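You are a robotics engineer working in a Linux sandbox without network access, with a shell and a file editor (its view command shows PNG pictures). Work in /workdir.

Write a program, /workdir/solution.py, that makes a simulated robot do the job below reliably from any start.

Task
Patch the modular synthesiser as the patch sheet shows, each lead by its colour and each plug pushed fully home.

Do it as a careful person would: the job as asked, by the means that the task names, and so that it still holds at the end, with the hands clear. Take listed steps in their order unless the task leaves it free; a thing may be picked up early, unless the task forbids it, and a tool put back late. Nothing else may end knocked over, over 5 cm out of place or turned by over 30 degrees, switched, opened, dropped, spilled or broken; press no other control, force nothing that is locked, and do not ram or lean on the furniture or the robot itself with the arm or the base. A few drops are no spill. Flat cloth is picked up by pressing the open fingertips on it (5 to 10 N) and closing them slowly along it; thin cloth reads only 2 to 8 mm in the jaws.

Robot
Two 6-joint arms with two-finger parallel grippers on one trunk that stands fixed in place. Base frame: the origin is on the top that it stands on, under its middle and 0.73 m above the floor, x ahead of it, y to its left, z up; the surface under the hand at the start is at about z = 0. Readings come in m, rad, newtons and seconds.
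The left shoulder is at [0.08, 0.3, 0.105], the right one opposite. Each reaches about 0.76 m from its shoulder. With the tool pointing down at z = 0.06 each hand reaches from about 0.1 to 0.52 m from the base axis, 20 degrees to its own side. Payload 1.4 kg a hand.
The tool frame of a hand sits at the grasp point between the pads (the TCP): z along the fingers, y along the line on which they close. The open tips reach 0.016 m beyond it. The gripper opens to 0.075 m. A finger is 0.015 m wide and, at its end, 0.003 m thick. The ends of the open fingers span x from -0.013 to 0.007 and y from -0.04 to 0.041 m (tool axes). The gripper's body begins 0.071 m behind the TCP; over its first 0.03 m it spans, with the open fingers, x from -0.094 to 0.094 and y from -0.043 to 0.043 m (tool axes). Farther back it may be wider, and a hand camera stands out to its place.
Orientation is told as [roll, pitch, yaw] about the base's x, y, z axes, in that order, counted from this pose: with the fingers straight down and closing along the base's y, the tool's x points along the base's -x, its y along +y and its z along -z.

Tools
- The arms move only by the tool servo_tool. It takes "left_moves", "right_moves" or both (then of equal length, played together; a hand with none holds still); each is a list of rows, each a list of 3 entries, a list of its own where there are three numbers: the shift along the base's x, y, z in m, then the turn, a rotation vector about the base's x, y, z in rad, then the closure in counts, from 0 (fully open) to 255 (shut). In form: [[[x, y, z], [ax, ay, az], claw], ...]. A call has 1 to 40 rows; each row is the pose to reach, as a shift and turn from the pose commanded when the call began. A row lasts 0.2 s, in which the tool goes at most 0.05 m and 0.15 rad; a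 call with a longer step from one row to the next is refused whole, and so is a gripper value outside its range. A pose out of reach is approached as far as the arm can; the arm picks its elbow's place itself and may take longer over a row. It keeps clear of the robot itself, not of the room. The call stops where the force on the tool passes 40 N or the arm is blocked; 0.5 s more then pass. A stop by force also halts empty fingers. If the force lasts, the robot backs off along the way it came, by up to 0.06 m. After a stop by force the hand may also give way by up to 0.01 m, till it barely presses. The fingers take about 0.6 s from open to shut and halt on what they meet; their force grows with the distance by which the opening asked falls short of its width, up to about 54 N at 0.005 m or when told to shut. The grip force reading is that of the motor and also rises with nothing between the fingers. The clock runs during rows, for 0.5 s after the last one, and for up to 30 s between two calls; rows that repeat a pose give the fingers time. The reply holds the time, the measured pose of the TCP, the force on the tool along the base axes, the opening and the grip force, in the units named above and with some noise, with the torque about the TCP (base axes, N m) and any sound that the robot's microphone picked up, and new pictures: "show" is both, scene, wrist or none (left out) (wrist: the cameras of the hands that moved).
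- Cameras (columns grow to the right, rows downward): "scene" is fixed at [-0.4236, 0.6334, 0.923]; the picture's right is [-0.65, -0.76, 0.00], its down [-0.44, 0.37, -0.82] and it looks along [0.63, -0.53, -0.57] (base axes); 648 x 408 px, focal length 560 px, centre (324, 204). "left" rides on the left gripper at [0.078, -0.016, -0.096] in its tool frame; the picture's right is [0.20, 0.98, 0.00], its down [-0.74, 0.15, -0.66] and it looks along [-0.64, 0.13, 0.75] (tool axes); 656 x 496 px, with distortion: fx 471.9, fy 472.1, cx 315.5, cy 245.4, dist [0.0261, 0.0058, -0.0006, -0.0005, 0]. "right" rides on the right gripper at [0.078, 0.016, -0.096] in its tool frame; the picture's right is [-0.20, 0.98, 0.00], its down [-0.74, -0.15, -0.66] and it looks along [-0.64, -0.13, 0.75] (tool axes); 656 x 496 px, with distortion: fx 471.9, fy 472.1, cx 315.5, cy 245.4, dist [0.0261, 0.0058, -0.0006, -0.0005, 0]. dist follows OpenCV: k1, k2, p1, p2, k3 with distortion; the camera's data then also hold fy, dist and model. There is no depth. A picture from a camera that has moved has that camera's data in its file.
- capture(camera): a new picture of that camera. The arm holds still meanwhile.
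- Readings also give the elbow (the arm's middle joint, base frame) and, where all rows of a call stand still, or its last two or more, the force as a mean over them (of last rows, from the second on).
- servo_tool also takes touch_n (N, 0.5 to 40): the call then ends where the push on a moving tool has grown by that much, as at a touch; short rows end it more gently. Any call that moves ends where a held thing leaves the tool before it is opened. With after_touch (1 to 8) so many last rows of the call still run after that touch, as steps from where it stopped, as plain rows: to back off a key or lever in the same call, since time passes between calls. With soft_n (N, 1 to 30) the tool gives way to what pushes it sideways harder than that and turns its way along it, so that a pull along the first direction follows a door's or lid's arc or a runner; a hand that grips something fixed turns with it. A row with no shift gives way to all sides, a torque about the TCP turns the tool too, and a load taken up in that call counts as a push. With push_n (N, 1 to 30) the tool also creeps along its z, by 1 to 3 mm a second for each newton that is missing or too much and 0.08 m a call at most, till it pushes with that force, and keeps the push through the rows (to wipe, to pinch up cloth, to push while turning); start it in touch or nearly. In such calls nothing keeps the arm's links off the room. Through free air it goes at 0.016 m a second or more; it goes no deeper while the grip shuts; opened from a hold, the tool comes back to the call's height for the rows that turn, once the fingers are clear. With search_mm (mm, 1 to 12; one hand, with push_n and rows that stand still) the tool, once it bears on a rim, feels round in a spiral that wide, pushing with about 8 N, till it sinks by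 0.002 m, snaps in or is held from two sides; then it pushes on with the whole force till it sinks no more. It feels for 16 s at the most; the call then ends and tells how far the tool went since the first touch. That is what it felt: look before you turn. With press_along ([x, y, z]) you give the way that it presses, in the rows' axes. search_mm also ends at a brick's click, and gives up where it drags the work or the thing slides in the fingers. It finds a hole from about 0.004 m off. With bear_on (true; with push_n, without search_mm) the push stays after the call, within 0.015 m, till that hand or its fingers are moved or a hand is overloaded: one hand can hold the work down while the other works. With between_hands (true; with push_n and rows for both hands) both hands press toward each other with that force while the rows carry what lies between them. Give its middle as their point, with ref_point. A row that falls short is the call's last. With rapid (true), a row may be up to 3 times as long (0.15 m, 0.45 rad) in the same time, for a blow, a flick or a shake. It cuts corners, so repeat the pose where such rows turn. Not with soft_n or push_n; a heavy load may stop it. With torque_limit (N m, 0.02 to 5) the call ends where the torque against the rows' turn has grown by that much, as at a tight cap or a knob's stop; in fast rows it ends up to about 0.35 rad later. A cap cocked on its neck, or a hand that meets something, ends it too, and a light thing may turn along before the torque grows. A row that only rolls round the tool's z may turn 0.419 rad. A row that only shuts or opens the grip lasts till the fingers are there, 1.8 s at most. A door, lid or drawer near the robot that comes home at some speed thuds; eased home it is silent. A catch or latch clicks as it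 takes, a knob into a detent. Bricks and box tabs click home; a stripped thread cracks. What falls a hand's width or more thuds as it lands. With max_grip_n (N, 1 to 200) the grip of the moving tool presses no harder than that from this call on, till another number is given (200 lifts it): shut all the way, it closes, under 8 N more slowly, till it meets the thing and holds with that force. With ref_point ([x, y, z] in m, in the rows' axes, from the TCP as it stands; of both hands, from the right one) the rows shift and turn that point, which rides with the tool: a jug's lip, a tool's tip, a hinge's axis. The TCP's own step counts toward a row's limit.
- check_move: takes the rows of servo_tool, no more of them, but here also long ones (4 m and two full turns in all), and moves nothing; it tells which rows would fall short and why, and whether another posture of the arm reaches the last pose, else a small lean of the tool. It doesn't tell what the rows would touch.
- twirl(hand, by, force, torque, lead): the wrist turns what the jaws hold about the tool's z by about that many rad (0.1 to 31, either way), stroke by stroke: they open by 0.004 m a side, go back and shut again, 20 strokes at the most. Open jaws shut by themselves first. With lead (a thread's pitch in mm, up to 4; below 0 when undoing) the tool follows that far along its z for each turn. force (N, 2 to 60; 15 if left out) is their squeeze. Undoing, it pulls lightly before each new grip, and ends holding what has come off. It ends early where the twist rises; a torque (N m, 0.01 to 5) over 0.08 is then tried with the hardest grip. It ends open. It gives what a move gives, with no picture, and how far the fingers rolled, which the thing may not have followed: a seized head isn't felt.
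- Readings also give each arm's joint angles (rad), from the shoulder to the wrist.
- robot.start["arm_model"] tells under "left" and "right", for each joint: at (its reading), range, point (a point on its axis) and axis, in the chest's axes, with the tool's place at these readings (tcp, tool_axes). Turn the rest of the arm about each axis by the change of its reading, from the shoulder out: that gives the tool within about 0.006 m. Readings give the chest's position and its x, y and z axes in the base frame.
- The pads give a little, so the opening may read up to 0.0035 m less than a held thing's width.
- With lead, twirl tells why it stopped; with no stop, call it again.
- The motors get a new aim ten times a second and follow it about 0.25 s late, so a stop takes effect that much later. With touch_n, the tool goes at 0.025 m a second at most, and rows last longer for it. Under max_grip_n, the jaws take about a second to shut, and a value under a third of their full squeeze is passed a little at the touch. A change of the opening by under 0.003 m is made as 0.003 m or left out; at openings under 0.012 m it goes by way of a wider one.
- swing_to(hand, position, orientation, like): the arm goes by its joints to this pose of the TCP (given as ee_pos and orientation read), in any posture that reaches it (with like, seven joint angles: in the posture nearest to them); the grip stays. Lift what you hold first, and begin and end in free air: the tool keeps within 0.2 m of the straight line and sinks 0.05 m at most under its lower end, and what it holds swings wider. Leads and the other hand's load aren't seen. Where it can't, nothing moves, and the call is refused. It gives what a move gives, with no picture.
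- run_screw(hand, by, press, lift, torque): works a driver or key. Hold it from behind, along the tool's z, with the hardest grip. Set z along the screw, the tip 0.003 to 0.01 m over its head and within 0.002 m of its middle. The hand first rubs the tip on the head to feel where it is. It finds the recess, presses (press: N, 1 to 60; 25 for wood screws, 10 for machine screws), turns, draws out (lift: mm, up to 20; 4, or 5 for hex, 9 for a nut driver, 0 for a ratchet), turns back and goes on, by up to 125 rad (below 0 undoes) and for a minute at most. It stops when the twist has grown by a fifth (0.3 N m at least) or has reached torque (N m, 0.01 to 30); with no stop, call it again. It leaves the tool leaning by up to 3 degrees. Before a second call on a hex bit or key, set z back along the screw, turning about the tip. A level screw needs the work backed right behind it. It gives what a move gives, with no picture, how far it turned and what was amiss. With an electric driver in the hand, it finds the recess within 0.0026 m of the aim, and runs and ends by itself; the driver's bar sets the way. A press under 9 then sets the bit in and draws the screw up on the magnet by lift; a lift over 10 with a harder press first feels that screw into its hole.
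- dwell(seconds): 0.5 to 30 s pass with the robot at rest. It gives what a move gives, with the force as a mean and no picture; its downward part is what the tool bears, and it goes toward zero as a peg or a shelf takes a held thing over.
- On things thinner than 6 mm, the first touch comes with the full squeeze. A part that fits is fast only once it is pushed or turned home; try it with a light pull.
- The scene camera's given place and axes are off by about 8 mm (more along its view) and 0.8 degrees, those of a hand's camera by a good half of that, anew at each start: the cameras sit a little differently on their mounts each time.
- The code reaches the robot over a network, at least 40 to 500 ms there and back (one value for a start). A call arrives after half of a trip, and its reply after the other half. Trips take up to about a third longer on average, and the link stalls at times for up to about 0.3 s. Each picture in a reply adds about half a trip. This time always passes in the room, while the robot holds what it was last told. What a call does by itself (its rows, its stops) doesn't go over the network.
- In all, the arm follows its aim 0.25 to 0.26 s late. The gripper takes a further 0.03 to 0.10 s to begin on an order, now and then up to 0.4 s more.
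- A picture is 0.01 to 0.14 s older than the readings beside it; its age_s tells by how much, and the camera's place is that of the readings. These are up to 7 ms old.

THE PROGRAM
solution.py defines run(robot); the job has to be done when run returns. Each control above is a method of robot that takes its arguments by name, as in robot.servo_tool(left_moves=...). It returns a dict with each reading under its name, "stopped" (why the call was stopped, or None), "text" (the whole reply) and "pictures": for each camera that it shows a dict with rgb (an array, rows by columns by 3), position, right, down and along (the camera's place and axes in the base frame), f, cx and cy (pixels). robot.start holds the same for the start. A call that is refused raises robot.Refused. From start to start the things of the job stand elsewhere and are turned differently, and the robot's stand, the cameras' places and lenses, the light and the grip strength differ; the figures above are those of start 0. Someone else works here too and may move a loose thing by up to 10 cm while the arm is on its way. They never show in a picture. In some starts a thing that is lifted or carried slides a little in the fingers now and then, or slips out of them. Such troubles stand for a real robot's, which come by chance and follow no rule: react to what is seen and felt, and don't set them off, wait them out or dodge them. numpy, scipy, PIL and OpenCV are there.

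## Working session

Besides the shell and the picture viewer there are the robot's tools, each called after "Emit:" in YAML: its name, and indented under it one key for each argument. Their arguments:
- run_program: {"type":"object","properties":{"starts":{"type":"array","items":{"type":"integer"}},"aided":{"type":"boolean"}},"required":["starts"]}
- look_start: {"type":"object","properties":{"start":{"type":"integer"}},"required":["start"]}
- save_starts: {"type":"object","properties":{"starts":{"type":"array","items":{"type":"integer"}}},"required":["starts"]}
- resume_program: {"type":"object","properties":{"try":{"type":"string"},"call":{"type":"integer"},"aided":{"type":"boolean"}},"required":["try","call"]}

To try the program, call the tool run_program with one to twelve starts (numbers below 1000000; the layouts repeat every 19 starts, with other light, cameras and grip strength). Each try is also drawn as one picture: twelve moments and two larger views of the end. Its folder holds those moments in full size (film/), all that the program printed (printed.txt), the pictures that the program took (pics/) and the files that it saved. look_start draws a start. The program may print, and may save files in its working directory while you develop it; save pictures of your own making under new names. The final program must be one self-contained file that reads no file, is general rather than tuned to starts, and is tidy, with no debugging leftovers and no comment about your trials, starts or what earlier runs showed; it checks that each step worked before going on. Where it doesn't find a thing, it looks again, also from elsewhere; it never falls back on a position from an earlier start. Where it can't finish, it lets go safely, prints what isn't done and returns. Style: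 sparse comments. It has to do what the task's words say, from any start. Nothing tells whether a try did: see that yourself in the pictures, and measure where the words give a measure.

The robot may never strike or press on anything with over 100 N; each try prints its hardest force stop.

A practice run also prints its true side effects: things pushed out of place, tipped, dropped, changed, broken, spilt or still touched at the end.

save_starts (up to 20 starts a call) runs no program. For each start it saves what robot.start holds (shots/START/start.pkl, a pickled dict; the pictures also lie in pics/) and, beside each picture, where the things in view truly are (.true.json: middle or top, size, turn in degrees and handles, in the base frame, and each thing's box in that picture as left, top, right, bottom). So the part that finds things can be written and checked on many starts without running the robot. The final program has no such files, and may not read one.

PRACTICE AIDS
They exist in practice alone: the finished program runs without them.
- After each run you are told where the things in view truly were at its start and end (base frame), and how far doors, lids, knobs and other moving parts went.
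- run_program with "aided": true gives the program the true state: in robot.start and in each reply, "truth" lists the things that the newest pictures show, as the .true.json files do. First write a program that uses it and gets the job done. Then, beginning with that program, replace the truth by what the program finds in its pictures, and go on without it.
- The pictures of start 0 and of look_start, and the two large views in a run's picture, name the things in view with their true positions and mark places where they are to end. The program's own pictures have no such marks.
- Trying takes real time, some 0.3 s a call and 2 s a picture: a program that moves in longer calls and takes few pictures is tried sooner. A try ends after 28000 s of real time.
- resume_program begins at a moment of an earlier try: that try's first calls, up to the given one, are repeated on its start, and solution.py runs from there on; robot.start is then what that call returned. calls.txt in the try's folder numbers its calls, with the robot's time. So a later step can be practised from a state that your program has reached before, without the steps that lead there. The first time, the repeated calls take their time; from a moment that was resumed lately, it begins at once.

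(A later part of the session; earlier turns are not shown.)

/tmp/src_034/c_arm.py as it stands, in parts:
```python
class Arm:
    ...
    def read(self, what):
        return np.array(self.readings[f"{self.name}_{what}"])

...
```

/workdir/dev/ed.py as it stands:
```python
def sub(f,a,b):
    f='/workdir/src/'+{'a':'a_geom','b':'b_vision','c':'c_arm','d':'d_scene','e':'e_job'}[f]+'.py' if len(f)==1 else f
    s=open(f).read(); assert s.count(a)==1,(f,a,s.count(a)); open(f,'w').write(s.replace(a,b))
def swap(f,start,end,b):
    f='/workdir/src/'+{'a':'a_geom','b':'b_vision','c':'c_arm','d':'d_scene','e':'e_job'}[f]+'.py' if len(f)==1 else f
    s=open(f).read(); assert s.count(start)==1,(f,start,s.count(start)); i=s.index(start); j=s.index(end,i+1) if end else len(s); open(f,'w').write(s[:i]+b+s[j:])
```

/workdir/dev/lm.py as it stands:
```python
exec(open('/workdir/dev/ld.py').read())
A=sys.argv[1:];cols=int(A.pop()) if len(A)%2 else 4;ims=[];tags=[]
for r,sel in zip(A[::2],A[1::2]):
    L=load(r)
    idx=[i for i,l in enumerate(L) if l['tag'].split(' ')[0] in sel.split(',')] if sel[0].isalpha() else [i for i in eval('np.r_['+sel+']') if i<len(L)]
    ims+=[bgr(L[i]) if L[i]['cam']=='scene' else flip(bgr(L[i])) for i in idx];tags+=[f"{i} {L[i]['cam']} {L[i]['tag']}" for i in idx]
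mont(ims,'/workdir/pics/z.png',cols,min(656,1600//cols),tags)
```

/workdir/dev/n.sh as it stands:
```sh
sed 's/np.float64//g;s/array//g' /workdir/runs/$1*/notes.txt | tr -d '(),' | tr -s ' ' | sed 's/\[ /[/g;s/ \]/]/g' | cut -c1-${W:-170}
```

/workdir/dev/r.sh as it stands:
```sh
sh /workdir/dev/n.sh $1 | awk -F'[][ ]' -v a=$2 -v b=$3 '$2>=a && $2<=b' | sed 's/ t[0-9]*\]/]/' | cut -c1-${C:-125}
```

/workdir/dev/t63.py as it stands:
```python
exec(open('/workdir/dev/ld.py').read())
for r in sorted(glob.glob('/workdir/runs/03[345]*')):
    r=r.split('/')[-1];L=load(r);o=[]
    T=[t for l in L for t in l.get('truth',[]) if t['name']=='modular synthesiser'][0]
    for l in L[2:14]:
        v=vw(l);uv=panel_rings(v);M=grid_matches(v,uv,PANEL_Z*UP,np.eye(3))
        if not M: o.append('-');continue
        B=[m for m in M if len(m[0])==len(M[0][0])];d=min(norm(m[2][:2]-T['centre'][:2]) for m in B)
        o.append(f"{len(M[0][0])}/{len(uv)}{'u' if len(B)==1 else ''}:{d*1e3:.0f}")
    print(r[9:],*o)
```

View /workdir/pics/z.png

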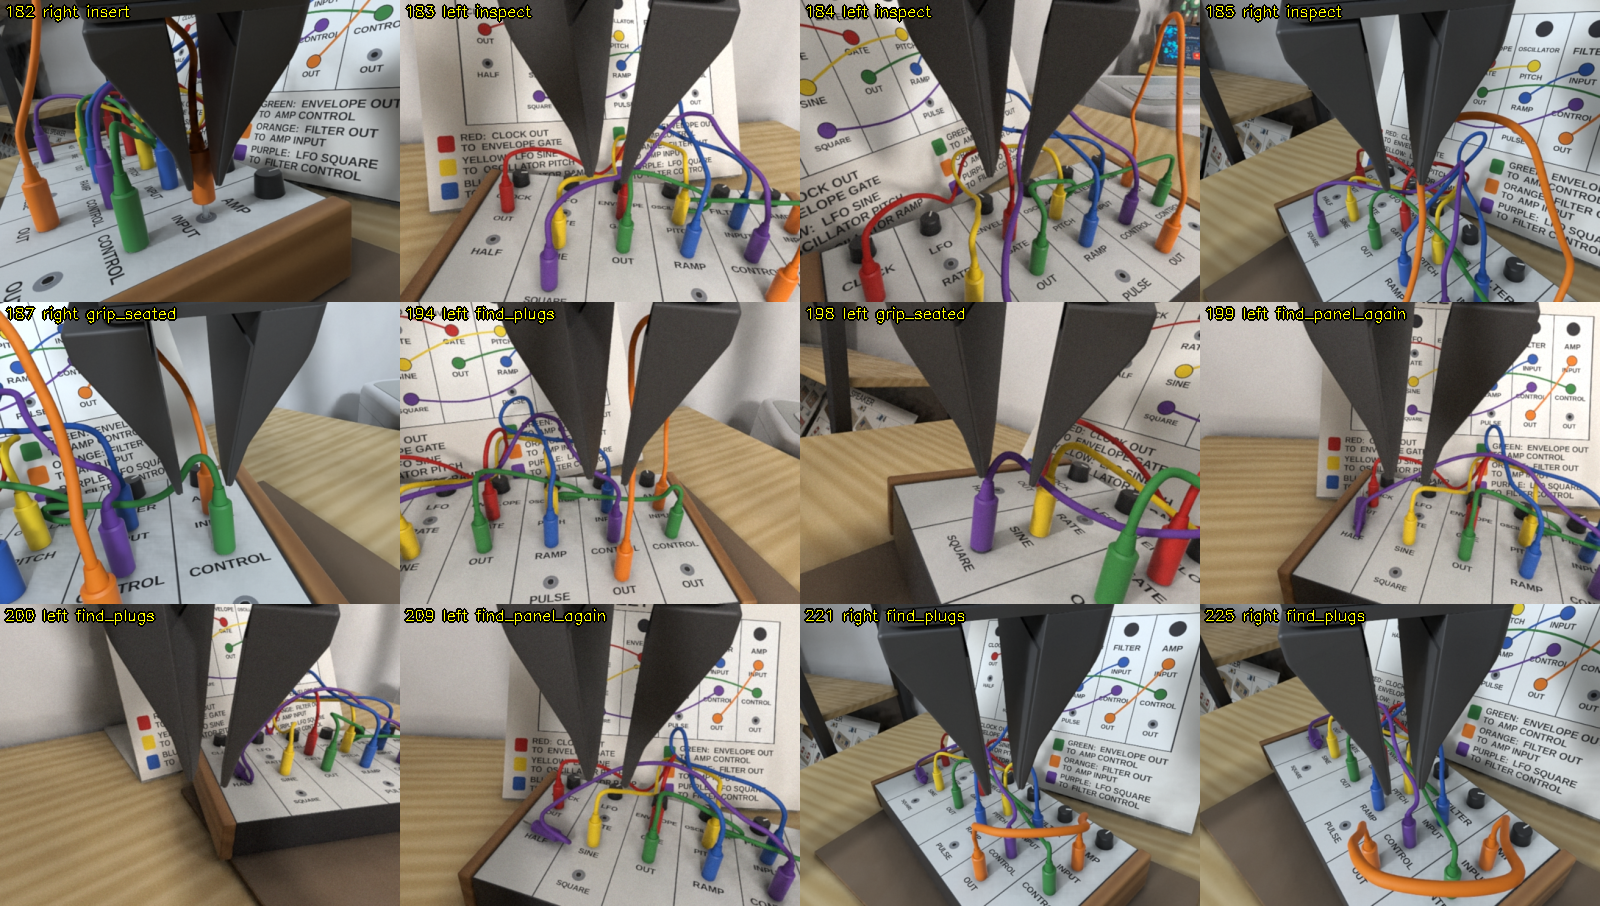

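```bash
cd /workdir && python3 - <<'E'
exec(open('dev/ed.py').read())
sub('dev/t63.py',"T=[t for l in L for t in l.get('truth',[]) if t['name']=='modular synthesiser'][0]","T=([t for l in L for t in l.get('truth',[]) if t['name']=='modular synthesiser']+[dict(centre=[9,9])])[0]")
E
python3 dev/t63.py | sed 's/:1[0-9][0-9][0-9][0-9]//g' | tail -9; C=150 sh dev/r.sh 035_start55 49 58 | grep -v "refind\|FAIL real\|CHECK"; python3 dev/lm.py 035_start55 48,49,50,51,53,54,55,57,89,91,202,205 4
```

```text
16 8/8:21 7/7:24 10/10u:23 12/12u:24 15/15u:23 7/7:11 8/8:11 8/8:13 15/15u:10 16/16u:22 7/7:5 9/9u:4
18 14/14u:16 14/14u:14 14/15u:14 6/7:8 8/8:7 9/9:8 14/16u:8 15/15u:9 7/7:5 9/9u:5 7/7:5 14/14u:4
26 16/16u:14 15/16u:16 15/16u:15 6/7:5 8/8:5 9/9:2 16/17u:2 16/16u:7 8/8:8 9/9u:7 8/9:11 14/14u:8
46 11/12u:28 12/12u:21 12/12u:20 6/8:9 8/8:7 9/9:15 14/14u:18 15/15u:15 7/7:11 10/10u:9 8/8:10 14/14u:6
59 8/9:14 13/13u:7 13/14u:6 7/7:6 8/8:5 9/9:10 13/14u:10 15/15u:30 8/8:5 11/11u:4 9/9:2 14/14u:5
43 10/10u 14/14u 15/15u 6/6 8/8 8/8 15/15u 11/11u 5/5 8/8 8/8 15/15u
49 14/14u 15/16u 15/16u 7/7 9/9 10/10 15/15u 15/15u 7/7 9/9u 9/10 14/14u
55 13/13u:17 13/13u:14 14/15u:14 6/6:3 8/8:3 10/10:5 16/16u:4 16/16u:21 7/7:5 9/9u:11 8/8:12 14/14u:11
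60 16/16u:22 15/16u:24 14/15u:23 6/7:9 8/8:12 10/10:9 14/14u:7 16/16u:8 8/8:10 10/10u:7 8/8:7 14/14u:5
[49 c148] find yellow [275.6 246.8 0.] True [[281.9 239.1 6.5] -77.0 0.0 [261.6 225.6 6.8] -115.5 0.0] [[279.1 245.7 5.8]
[50 c150] hover x cost 0.4 60 [0.5 0. -0.87] skew 0 [-23.2 231.1 -32.3] [0.1 0.5 13.2] -71.9 -39.2
[50 c150] true [0.282 0.238 0.009] -3 72 [-0.007 0.025]
[50 c150] true [0.261 0.225 0.008] -23 95 [-0.002 0.019]
[51 c152] hover x cost 2.14e-33 32 [0.32 0. -0.95] skew -0 [-22.6 228.7 -31.] [0.5 -2.4 1.3] -72.6 -45.2
[51 c152] true [0.282 0.238 0.009] -3 72 [-0.007 0.025]
[51 c152] true [0.261 0.225 0.008] -23 95 [-0.002 0.019]
[52 c156] low [-2.1 -0.6 2.5] -3.1 0.0 [-0.1 -0.9 1.3]
[52 c156] true [0.282 0.238 0.009] -3 72 [-0.007 0.025]
[52 c156] true [0.261 0.225 0.008] -23 95 [-0.002 0.019]
[52 c157] gripped p=[281.2 241.6 32.3] z=[0.1 -0.32 -0.94] F=[-0.8 -0.4 1.5] open=0.0 gf=38.9
[52 c157] true [0.283 0.238 0.008] 5 78 [-0.005 0.021]
[52 c157] true [0.259 0.226 0.008] -19 97 [-0.004 0.019]
[54 c163] find yellow [282.7 239. 15.9] True [[280.8 238.2 6.9] -72.9 0.0 [259.2 227. 6.3] -115.8 0.0] [[279. 242.6 5.8]
[55 c165] hover x cost 0.4878 60 [0.5 -0.09 -0.86] skew 0 [-24.6 231.9 -32.7] [0.2 1.8 12.4] -67.3 -34.2
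[55 c165] true [0.282 0.238 0.008] 2 77 [-0.005 0.022]
[55 c165] true [0.259 0.226 0.008] -19 97 [-0.004 0.019]
[56 c167] hover x cost 0.2548 32 [0.39 0.14 -0.91] skew -0 [-22.5 230.3 -30.6] [2.1 -1.7 2.1] -76.1 -41.9
[56 c167] true [0.282 0.238 0.008] 2 77 [-0.005 0.022]
[56 c167] true [0.259 0.226 0.008] -19 97 [-0.004 0.019]
[57 c171] low [-0.2 -1.3 4.1] -4.0 0.0 [-0.5 -1. 1.9]
[57 c171] true [0.283 0.236 0.007] 9 83 [-0.004 0.018]
[57 c171] true [0.259 0.226 0.008] -19 97 [-0.004 0.019]
[58 c174] low [1.9 -1.9 0.4] 0.1 0.0 [0.9 -0.3 2.2]
[58 c174] true [0.286 0.237 0.007] 17 85 [-0.004 0.017]
[58 c174] true [0.259 0.226 0.008] -19 97 [-0.004 0.019]
[58 c175] gripped p=[284.8 243. 28.3] z=[0.09 -0.43 -0.9] F=[0.8 0.9 3.1] open=0.0 gf=39.4
[58 c175] true [0.285 0.234 0.006] 26 90 [-0.002 0.014]
[58 c175] true [0.25 0.231 0.009] -15 101 [-0.004 0.022]
```

View /workdir/pics/z.png

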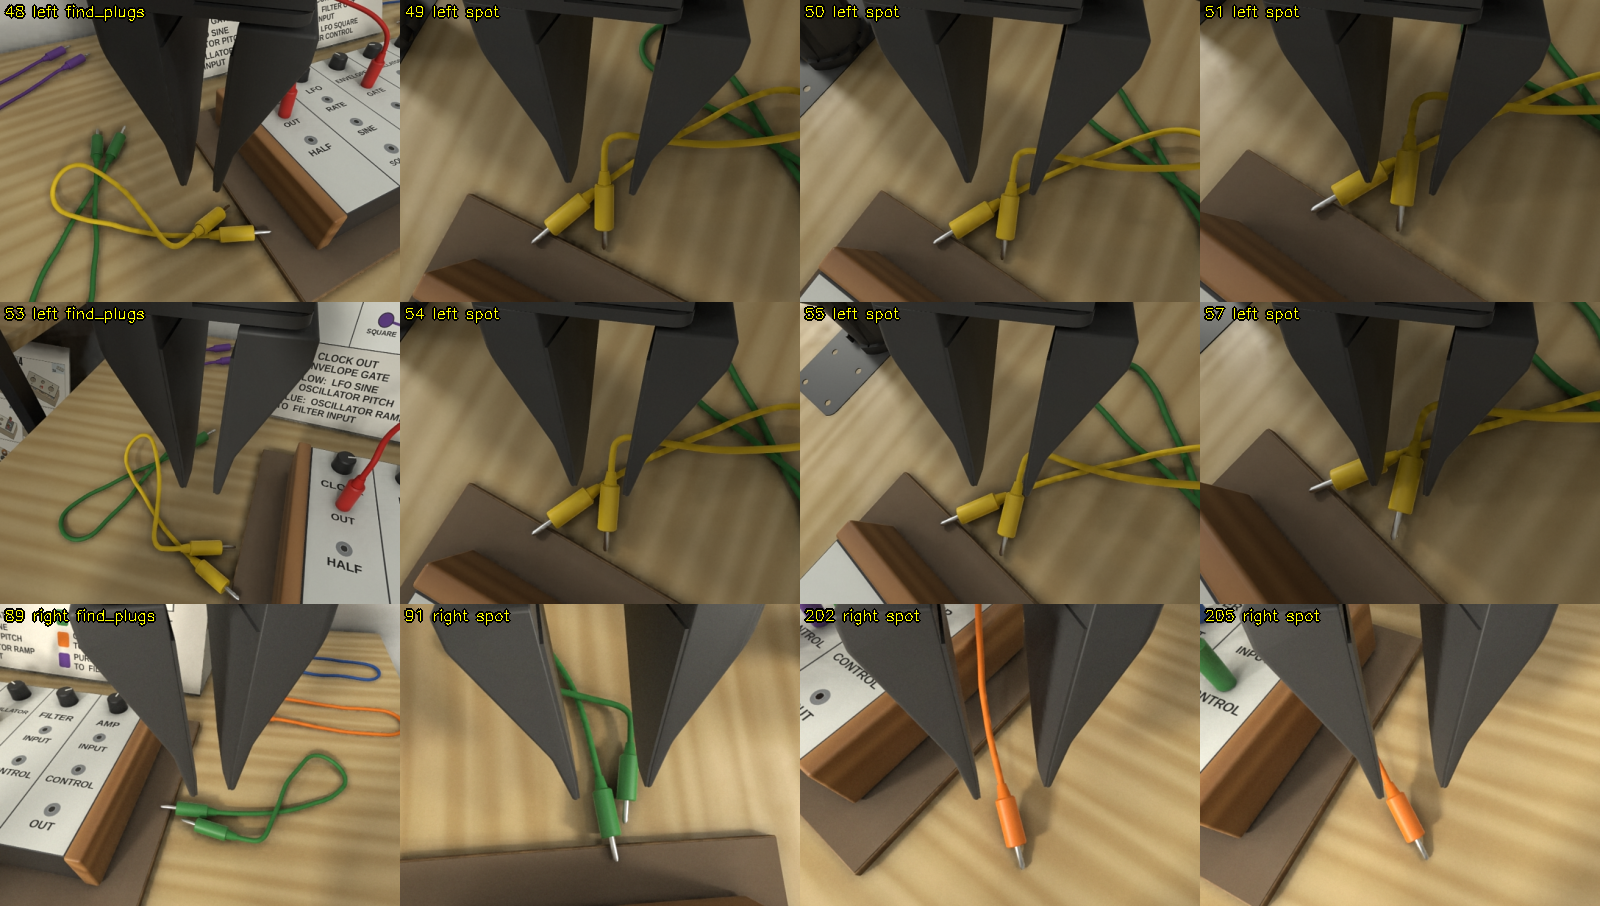

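```bash
cd /workdir; cat dev/mk.sh; wc src/*.py; cat src/a_geom.py src/c_arm.py
```

```text
cd /workdir; cat src/*.py dev/dbg.py "$@" > solution.py
  151   864  6120 src/a_geom.py
  405  2728 21331 src/b_vision.py
  226  1389 11329 src/c_arm.py
  287  1954 15970 src/d_scene.py
  687  4018 37327 src/e_job.py
 1756 10953 92077 total
"""Patch a modular synthesiser as its patch sheet shows."""
from collections import Counter
from itertools import product, takewhile

import cv2
import numpy as np
from scipy.optimize import least_squares
from scipy.spatial.transform import Rotation

rad = np.radians
norm = np.linalg.norm
UP = np.array([0.0, 0.0, 1.0])
TOOL_DOWN = np.diag([-1.0, 1.0, -1.0])
JOINTS = [0, 1, 3, 4, 5, 6]
MAX_OPENING, IDLE_OPENING, PICK_OPENINGS = 0.075, 0.013, (0.028, 0.022, 0.034)
STIFFNESS = np.array([80.0, 80.0, 80.0, 10.0, 10.0, 10.0])
FRICTION = rad([0.2, 0.5, 0.5, 0.25, 0.4, 0.2])
USUAL_OFFSETS, OFFSET_SPREAD = rad([0, 1.4, -0.6, 2.3, 0, 0]), rad([1.3, 0.8, 0.8, 1.5, 2, 2])

# In the tool's frame: a fingertip, where a plug is pinched, and a finger's sections (z, thickness, least x).
TIP = np.array([0.005, 0.0015, 0.016])
PINCH = np.array([-0.003, 0.0, 0.012])
FINGER = np.array([[0.016, 0.002, -0.005], [-0.015, 0.0075, -0.022], [-0.036, 0.016, -0.045], [-0.056, 0.024, -0.088]])

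# The panel's frame: x toward the knobs, y to the left, origin in the middle of its face.
COLUMN, ROW, PANEL_Z = 0.052, 0.037, 0.052
SOCKETS = [(c, r) for c in range(6) for r in range(3) if (c, r) not in ((0, 2), (2, 2))]
JACKS = np.array([[0.024 - r * ROW, (2.5 - c) * COLUMN, 0.0] for c, r in SOCKETS])
HALF_DEPTH, HALF_WIDTH = 0.084, 0.169
SHEET_SCALE, SHEET_LEAN = 1.067, rad(30)

# A plug, measured from the middle of its body toward its pin: body, tail and cable, as (place, radius) of their rims.
BODY_R, PIN_END, HOME_Z = 0.0058, 0.0268, 0.012
PLUG = np.array([[(0.0128, BODY_R), (-0.0146, BODY_R)], [(-0.012, 0.0045), (-0.023, 0.0028)], [(-0.021, 0.002), (-0.045, 0.002)]])

# Slants (degrees) at which a plug may be taken, with their costs, and where its middle lies once it is swung in.
SLANTS = {22: 0.3, 32: 0.0, 46: 0.3, 60: 0.4, 68: 0.7, 76: 1.2, 84: 2.0, 92: 5.0, 105: 9.0, 120: 9.5,
          -60: 9.5, -75: 9.0, -90: 8.5, -105: 9.0, -120: 9.5}
WIPED = np.array([-0.003, 0.0, 0.019])

# Poses over the panel from which each hand is calibrated: x, y toward its side, z, azimuth, lean and claw.
SURVEY = ((-0.09, 0.07, 0.11, -20, 12, 255), (-0.02, 0.05, 0.07, 40, 25, 0), (-0.03, 0.07, 0.06, -10, 10, 0),
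          (-0.03, -0.04, 0.06, -40, 25, 0), (-0.03, 0.1, 0.09, -80, 5, 0))

# Hue from, hue to (degrees) and least saturation.
COLOURS = {"red": (-15, 10, 0.45), "orange": (13, 28.5, 0.63), "yellow": (42, 60, 0.58),
           "green": (90, 160, 0.28), "blue": (200, 235, 0.38), "purple": (245, 300, 0.28)}


def unit(v):
    return np.asarray(v, float) / max(norm(v), 1e-12)


def rot(v):
    return cv2.Rodrigues(np.asarray(v, float))[0]


def rotvec(R):
    return Rotation.from_matrix(R).as_rotvec()


def yawed(angle):
    return rot([0.0, 0.0, angle])


def heading(v):
    return np.arctan2(v[1], v[0])


def level(v):
    return np.array([v[0], v[1], 0.0])


def direction(azimuth, rise=0.0):
    return np.array([np.cos(azimuth) * np.cos(rise), np.sin(azimuth) * np.cos(rise), np.sin(rise)])


def wrapped(angle):
    return (angle + np.pi) % (2 * np.pi) - np.pi


def angle_between(a, b):
    return np.arccos(np.clip(unit(a) @ unit(b), -1, 1))


def turn_onto(a, b):
    return rot(unit(np.cross(a, b)) * angle_between(a, b))


def facing(azimuth, lean=0.0):
    """Tool axes with the camera looking toward the azimuth and the fingers leaning that way."""
    return yawed(azimuth) @ rot([0.0, -lean, 0.0]) @ TOOL_DOWN


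def holding(axis, slant, roll=0.0):
    """Tool axes that hold a plug with this axis from above, its pin slanting toward the camera by that much."""
    down = rot(axis * roll) @ unit(axis * axis[2] - UP) * np.sign(slant)
    x, z = axis * np.sin(slant) - down * np.cos(slant), axis * np.cos(slant) + down * np.sin(slant)
    return np.c_[x, np.cross(z, x), z]


def planned_hold(slant):
    """Where a plug is to sit in the fingers (see in_hand)."""
    return np.r_[PINCH + 0.004 * np.array([np.sin(slant), 0, np.cos(slant)]), slant, 0]


def claw_for(opening):
    return int(round(255 * (1 - opening / MAX_OPENING)))


class Chain:
    """An arm's kinematics."""

    def __init__(self, model, chest):
        self.home = np.array(model["at"])[JOINTS]
        self.low, self.high = np.array(model["range"])[JOINTS].T
        self.low[2], self.high[3] = self.low[2] + rad(26), self.high[3] - rad(4)
        self.points = np.array(model["point"])[JOINTS] + chest
        self.axes = np.array([unit(a) for a in np.array(model["axis"])[JOINTS]])
        self.tcp = np.array(model["tcp"]) + chest
        self.tool = Rotation.from_matrix(np.array(model["tool_axes"]).T).as_matrix()

    def forward(self, q):
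        """The tool's place and axes, and each joint's point and axis."""
        R, t = np.eye(3), np.zeros(3)
        points, axes = np.empty((6, 3)), np.empty((6, 3))
        for i, (point, axis) in enumerate(zip(self.points, self.axes)):
            points[i], axes[i] = R @ point + t, R @ axis
            R = R @ rot(axis * (q[i] - self.home[i]))
            t = points[i] - R @ point
        return R @ self.tcp + t, R @ self.tool, points, axes

    def inverse(self, p, R, q=None, shift=0.0, margin=0.0, weight=0.2):
        """Joint angles nearest to the pose, and by how much they miss it."""
        q = (self.home if q is None else q).copy()
        low, high, miss = self.low + shift + margin, self.high + shift - margin, np.inf
        for _ in range(60):
            at, axes_at, points, axes = self.forward(q)
            error = np.r_[p - at, weight * rotvec(R @ axes_at.T)]
            before, miss = miss, norm(error)
            if miss < 2e-5 or abs(before - miss) < 2e-3 * miss:
                break
            J = np.vstack([np.cross(axes, at - points).T, weight * axes.T])
            for _ in range(3):
                step = np.linalg.solve(J.T @ J + 1e-4 * np.eye(6), J.T @ error)
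                stuck = (q <= low) & (step < 0) | (q >= high) & (step > 0)
                if not stuck.any():
                    break
                J[:, stuck] = 0
            q = np.clip(q + step * 0.5 / max(abs(step).max(), 0.5), low, high)
        return q, miss


class Arm:
    """One arm. Poses are true ones: the readings corrected by the joint offsets found at the start."""

    def __init__(self, robot, name, readings):
        self.robot, self.name, self.readings = robot, name, readings
        self.side = 1 if name == "left" else -1
        self.chain = Chain(readings["arm_model"][name], np.array(readings["chest position"]))
        self.base = level(self.chain.points[0])
        self.shoulder = self.base + readings["chest position"][2] * UP
        self.offsets = USUAL_OFFSETS
        self.drag = np.zeros(6)
        self.gains = np.ones(3)
        self.claw = 0
        self.events = Counter()
        self.hold = planned_hold(np.pi / 2)
        picture = readings["pictures"][name]
        p, R = self.aim = self.read_pose()
        axes = np.c_[picture["right"], picture["down"], picture["along"]]
        self.eye, self.eye_axes = R.T @ (picture["position"] - p), Rotation.from_matrix(R.T @ axes).as_matrix()

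    def read(self, what):
        return np.array(self.readings[f"{self.name}_{what}"])

    def read_pose(self):
        return self.read("ee_pos"), Rotation.from_euler("xyz", self.read("orientation")).as_matrix() @ TOOL_DOWN

    def read_joints(self):
        q = self.read("joint angles")[JOINTS]
        at, axes_at, points, axes = self.chain.forward(q)
        p, R = self.read_pose()
        J = np.vstack([np.cross(axes, at - points).T, 0.2 * axes.T])
        return q + np.linalg.solve(J.T @ J + 1e-3 * np.eye(6), J.T @ np.r_[p - at, 0.2 * rotvec(R @ axes_at.T)])

    def joints(self):
        return self.read_joints() + self.offsets

    def aimed_joints(self):
        return self.chain.inverse(*self.aim, self.read_joints())[0] + self.offsets

    def pose(self, q=None):
        return self.chain.forward(self.joints() if q is None else q)[:2]

    def place_of(self, point):
        p, R = self.pose()
        return p + R @ point

    def nearest(self, p, R, near=None, margin=0.02, weight=0.2):
        return self.chain.inverse(np.asarray(p, float), R, near, self.offsets, margin, weight)

    def seed(self, p, R):
        outward = heading(p - self.base)
        q = self.chain.home.copy()
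        q[[0, 5]] = np.sign(self.chain.axes[[0, 5], 2]) * [outward, wrapped(heading(R[:, 1]) - np.pi / 2 - outward)]
        return q

    def solve(self, p, R, margin=0.04):
        near = self.seed(p, R)
        if abs(near[5]) > 2.7:
            return None
        q, miss = self.nearest(p, R, near, margin)
        return q if miss < 5e-4 else None

    def within_limits(self, q):
        return (q - self.offsets > self.chain.low).all() and (q - self.offsets < self.chain.high).all()

    def note(self, reply):
        self.readings.update(reply)
        self.events.update(word for word in ("snap", "pop") if word in str(reply.get("heard")))
        self.events["lean"] += "leant" in reply["text"]
        return reply

    def steps(self, poses):
        aims = [self.aim]
        for p, R in poses:
            p0, R0 = aims[-1]
            turn = rotvec(R @ R0.T)
            count = int(max(norm(p - p0) / 0.048, norm(turn) / 0.145)) + 1
            aims += [(p0 + (p - p0) * k / count, rot(turn * k / count) @ R0) for k in range(1, count + 1)]
        return aims

    def send(self, path, claw=None, **options):
        """Aim at these joint angles in turn. False if the arm was stopped, or met something and has backed off."""
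        self.claw = self.claw if claw is None else int(claw)
        aims = self.steps(self.pose(np.clip(q - self.offsets, self.chain.low, self.chain.high)) for q in path)
        for first in range(0, len(aims) - 1, 40):
            rows = aims[first:first + 41]
            if "leant" in self.play(rows[1:], **options)["text"]:
                at, axes = self.read_pose()
                reached = np.argmin([norm(p - at) + 0.1 * norm(R - axes) for p, R in rows])
                self.play(self.steps(rows[max(reached - 5, 0):reached + 1][::-1])[1:41])
            if self.aim is not rows[-1]:
                return False
        return True

    def play(self, rows, **options):
        p0, R0 = self.aim
        moves = [[(p - p0).tolist(), rotvec(R @ R0.T).tolist(), self.claw] for p, R in rows]
        reply = self.note(self.robot.servo_tool(**{f"{self.name}_moves": moves}, **options))
        if self.read_joints()[2] < rad(50):
            # A nearly straight arm takes longer to come to rest.
            self.note(self.robot.dwell(seconds=1.5))
        self.aim, force = rows[-1], self.read("contact_force")
        if reply["stopped"] or "out of reach" in reply["text"] or self.lag() > 0.04 + norm(force) / 120:
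            D('RESYNC',mm(self.lag()),force) #DBG
            self.aim = self.read_pose() if reply["stopped"] or norm(force) < 8 else self.pose(self.pushing(self.read_joints(), -force, PINCH))
        return reply

    def lag(self):
        return norm(self.aim[0] - self.read("ee_pos"))

    def trim(self):
        """At rest in free air: draw the remembered aim, which drifts, toward where the arm is."""
        (aim, aimed), (p, R) = self.aim, self.read_pose()
        shift, turn = p - aim, rotvec(R @ aimed.T)
        share = 0.8 if norm(shift) > 0.009 and norm(self.read("contact_force")) < 5 else 0.2
        self.aim, self.drag = (aim + share * shift, rot(share * turn) @ aimed), np.zeros(6)

    def between(self, q0, q1, step=0.035):
        poses = [self.pose(q0 + (q1 - q0) * k / 4) for k in range(5)]
        steps = [max(norm(a[0] - b[0]) / step, norm(rotvec(a[1] @ b[1].T)) / 0.13) for a, b in zip(poses, poses[1:])]
        count = int(max(4 * max(steps), abs(q1 - q0)[:3].max() / 0.13)) + 1
        return [q0 + (q1 - q0) * k / count for k in range(1, count + 1)]

    def through(self, stations, step=0.035):
        stations = [self.aimed_joints(), *stations]
        return [q for a, b in zip(stations, stations[1:]) for q in self.between(a, b, step)]

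    def shifted(self, q, shift, weight=0.2):
        p, R = self.pose(q)
        return self.nearest(p + shift, R, q, 0.01, weight)[0]

    def nudge(self, shift, step=0.008):
        return self.send(self.through([self.shifted(self.aimed_joints(), shift)], step))

    def bring(self, point, target, R, step=0.012):
        return self.send(self.through([self.nearest(target - R @ point, R, self.aimed_joints(), 0.01, 0.05)[0]], step))

    def creep(self, shift):
        """A small move, each joint being aimed beyond its goal by as much as friction will hold it back."""
        q = self.joints()
        goal = self.shifted(q, shift)
        lead = self.drag + FRICTION * np.clip((goal - q) / rad(0.1), -1, 1)
        self.send([q + lead, *self.between(q + lead, goal + lead, 0.004)])
        return goal - self.joints()

    def adjust(self, shift):
        """Creep through free air, and learn from what is left over."""
        self.drag = np.clip(self.drag + 0.6 * self.creep(shift), -3 * FRICTION, 3 * FRICTION)

    def pushing(self, q, force, point):
        """The aim that makes the soft joints, standing at q, bear with this force on a point of the tool."""
        p, R, points, axes = self.chain.forward(q)
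        return q + np.cross(axes, p + R @ point - points) @ force / STIFFNESS

    def grip(self, claw, force=200, sink=0.0):
        q = self.aimed_joints()
        return self.send([self.shifted(q, -sink * UP) if sink else q] * 3, claw, max_grip_n=force)

    def finger_sections(self, opening):
        return np.array([[[[x, way * (opening / 2 + y), z] for x, y in ((0.0065, 0), (0.0065, thick), (rear, 0.8 * thick), (rear, 0))]
                          for z, thick, rear in FINGER] for way in (1, -1)])

    def view(self, picture):
        p, R = self.pose()
        sections = self.finger_sections(self.read("opening"))
        solids = [finger[k:k + 2].reshape(-1, 3) for finger in sections for k in range(len(FINGER) - 1)]
        solids.append(np.array([[x, y, z] for x in (0.008, -0.094) for y in (-0.05, 0.05) for z in (-0.056, -0.09)]))
        return View(picture, p + R @ self.eye, R @ self.eye_axes, self.gains, [solid @ R.T + p for solid in solids])

    def look(self):
        return self.view(self.note(self.robot.capture(camera=self.name))["pictures"][self.name])

    def spheres(self, q, opening):
        """Middles and radii of spheres that cover the hand and the arm, with some room to spare."""
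        p, R, points, axes = self.chain.forward(q)
        sections = self.finger_sections(opening)
        shares = np.linspace(0, 1, 5)[:, None, None, None, None]
        fingers = (sections[:, :-1] * (1 - shares) + sections[:, 1:] * shares).reshape(-1, 3)
        plate = [[x, y, -0.075] for x in (0.004, -0.044, -0.09) for y in (-0.04, 0.04)]
        hand = np.vstack([fingers, plate, [self.eye, [0.03, 0, -0.11], [-0.044, 0, -0.115], [-0.044, 0, -0.165]]])
        links = [points[4], points[4] - 0.03 * axes[4], *np.linspace(points[3], points[2], 5), *np.linspace(points[2], self.base, 5)]
        radii = np.r_[0.001 + 0.09 * (0.016 - fingers[:, 2]), [0.012] * 6, 0.022, 0.015, 0.04, 0.04, [0.048] * 12]
        return np.vstack([hand @ R.T + p, links]), radii

    def find_eye(self, views):
        """Correct the camera's place on the hand by where it sees the open fingertips."""
        view = views[0]
        dark = (np.mean([v.dark() for v in views], axis=0) > 0.6).astype(np.uint8)
        tips = np.array([TIP * [1, way, 1] + [0, way * self.read("opening") / 2, 0] for way in (1, -1)])
        seen = [find_fingertip(dark, uv) for uv in view.lens((tips - self.eye) @ self.eye_axes)]
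        if any(uv is None for uv in seen):
            return False

        def residuals(x):
            uv = view.lens((tips - self.eye - x[:3]) @ self.eye_axes @ rot(x[3:]))
            return np.r_[(uv - seen).ravel() / 0.3, x[:3] / 0.01, x[3:] / 0.005]

        x = least_squares(residuals, np.zeros(6)).x
        self.eye, self.eye_axes = self.eye + x[:3], self.eye_axes @ rot(x[3:])
        return True

    def holds_something(self):
        return self.claw == 255 and self.read("opening") > 0.002

    def holds_plug(self):
        return self.claw == 255 and 0.0083 < self.read("opening") < 0.0128

    def see_hold(self, colour):
        """Look how a plug of that colour sits in the fingers, and keep that as hold. False if none is seen."""
        view, (p, R) = self.look(), self.pose()
        image = np.dstack([np.sqrt(view.smooth), cv2.blur(view.mask(colour, 0.04).astype(np.float32), (3, 3))])
        fits = [fit_hold(view, image, p, R, slant) for slant in rad(np.arange(26, 100, 14))]
        score, hold = max(fits, key=lambda fit: fit[0] - 4 * max(abs(fit[1][3] - self.hold[3]), 0.2))
        centre, axis = in_hand(hold)
        coloured = sample(image[..., 3], view.pixels(p + (centre + np.outer([0, 0.004, 0.008, 0.02, 0.023], axis)) @ R.T))
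        if hold[3] < rad(50):
            # Foreshortened, the plug looks flatter than it is.
            hold[3] -= rad(3)
            hold[:3] += PIN_END * (axis - in_hand(hold)[1])
        D('hold',mm(hold[:3]),deg(hold[3:]),round(score,1),coloured.round(1),self.read('opening'),true_slant(self,colour)) #DBG
        if score < 23 or coloured[:3].max() < 0.5 or coloured[3:].min() > 0.5 or not self.holds_plug():
            return False
        self.hold = hold
        return True
```

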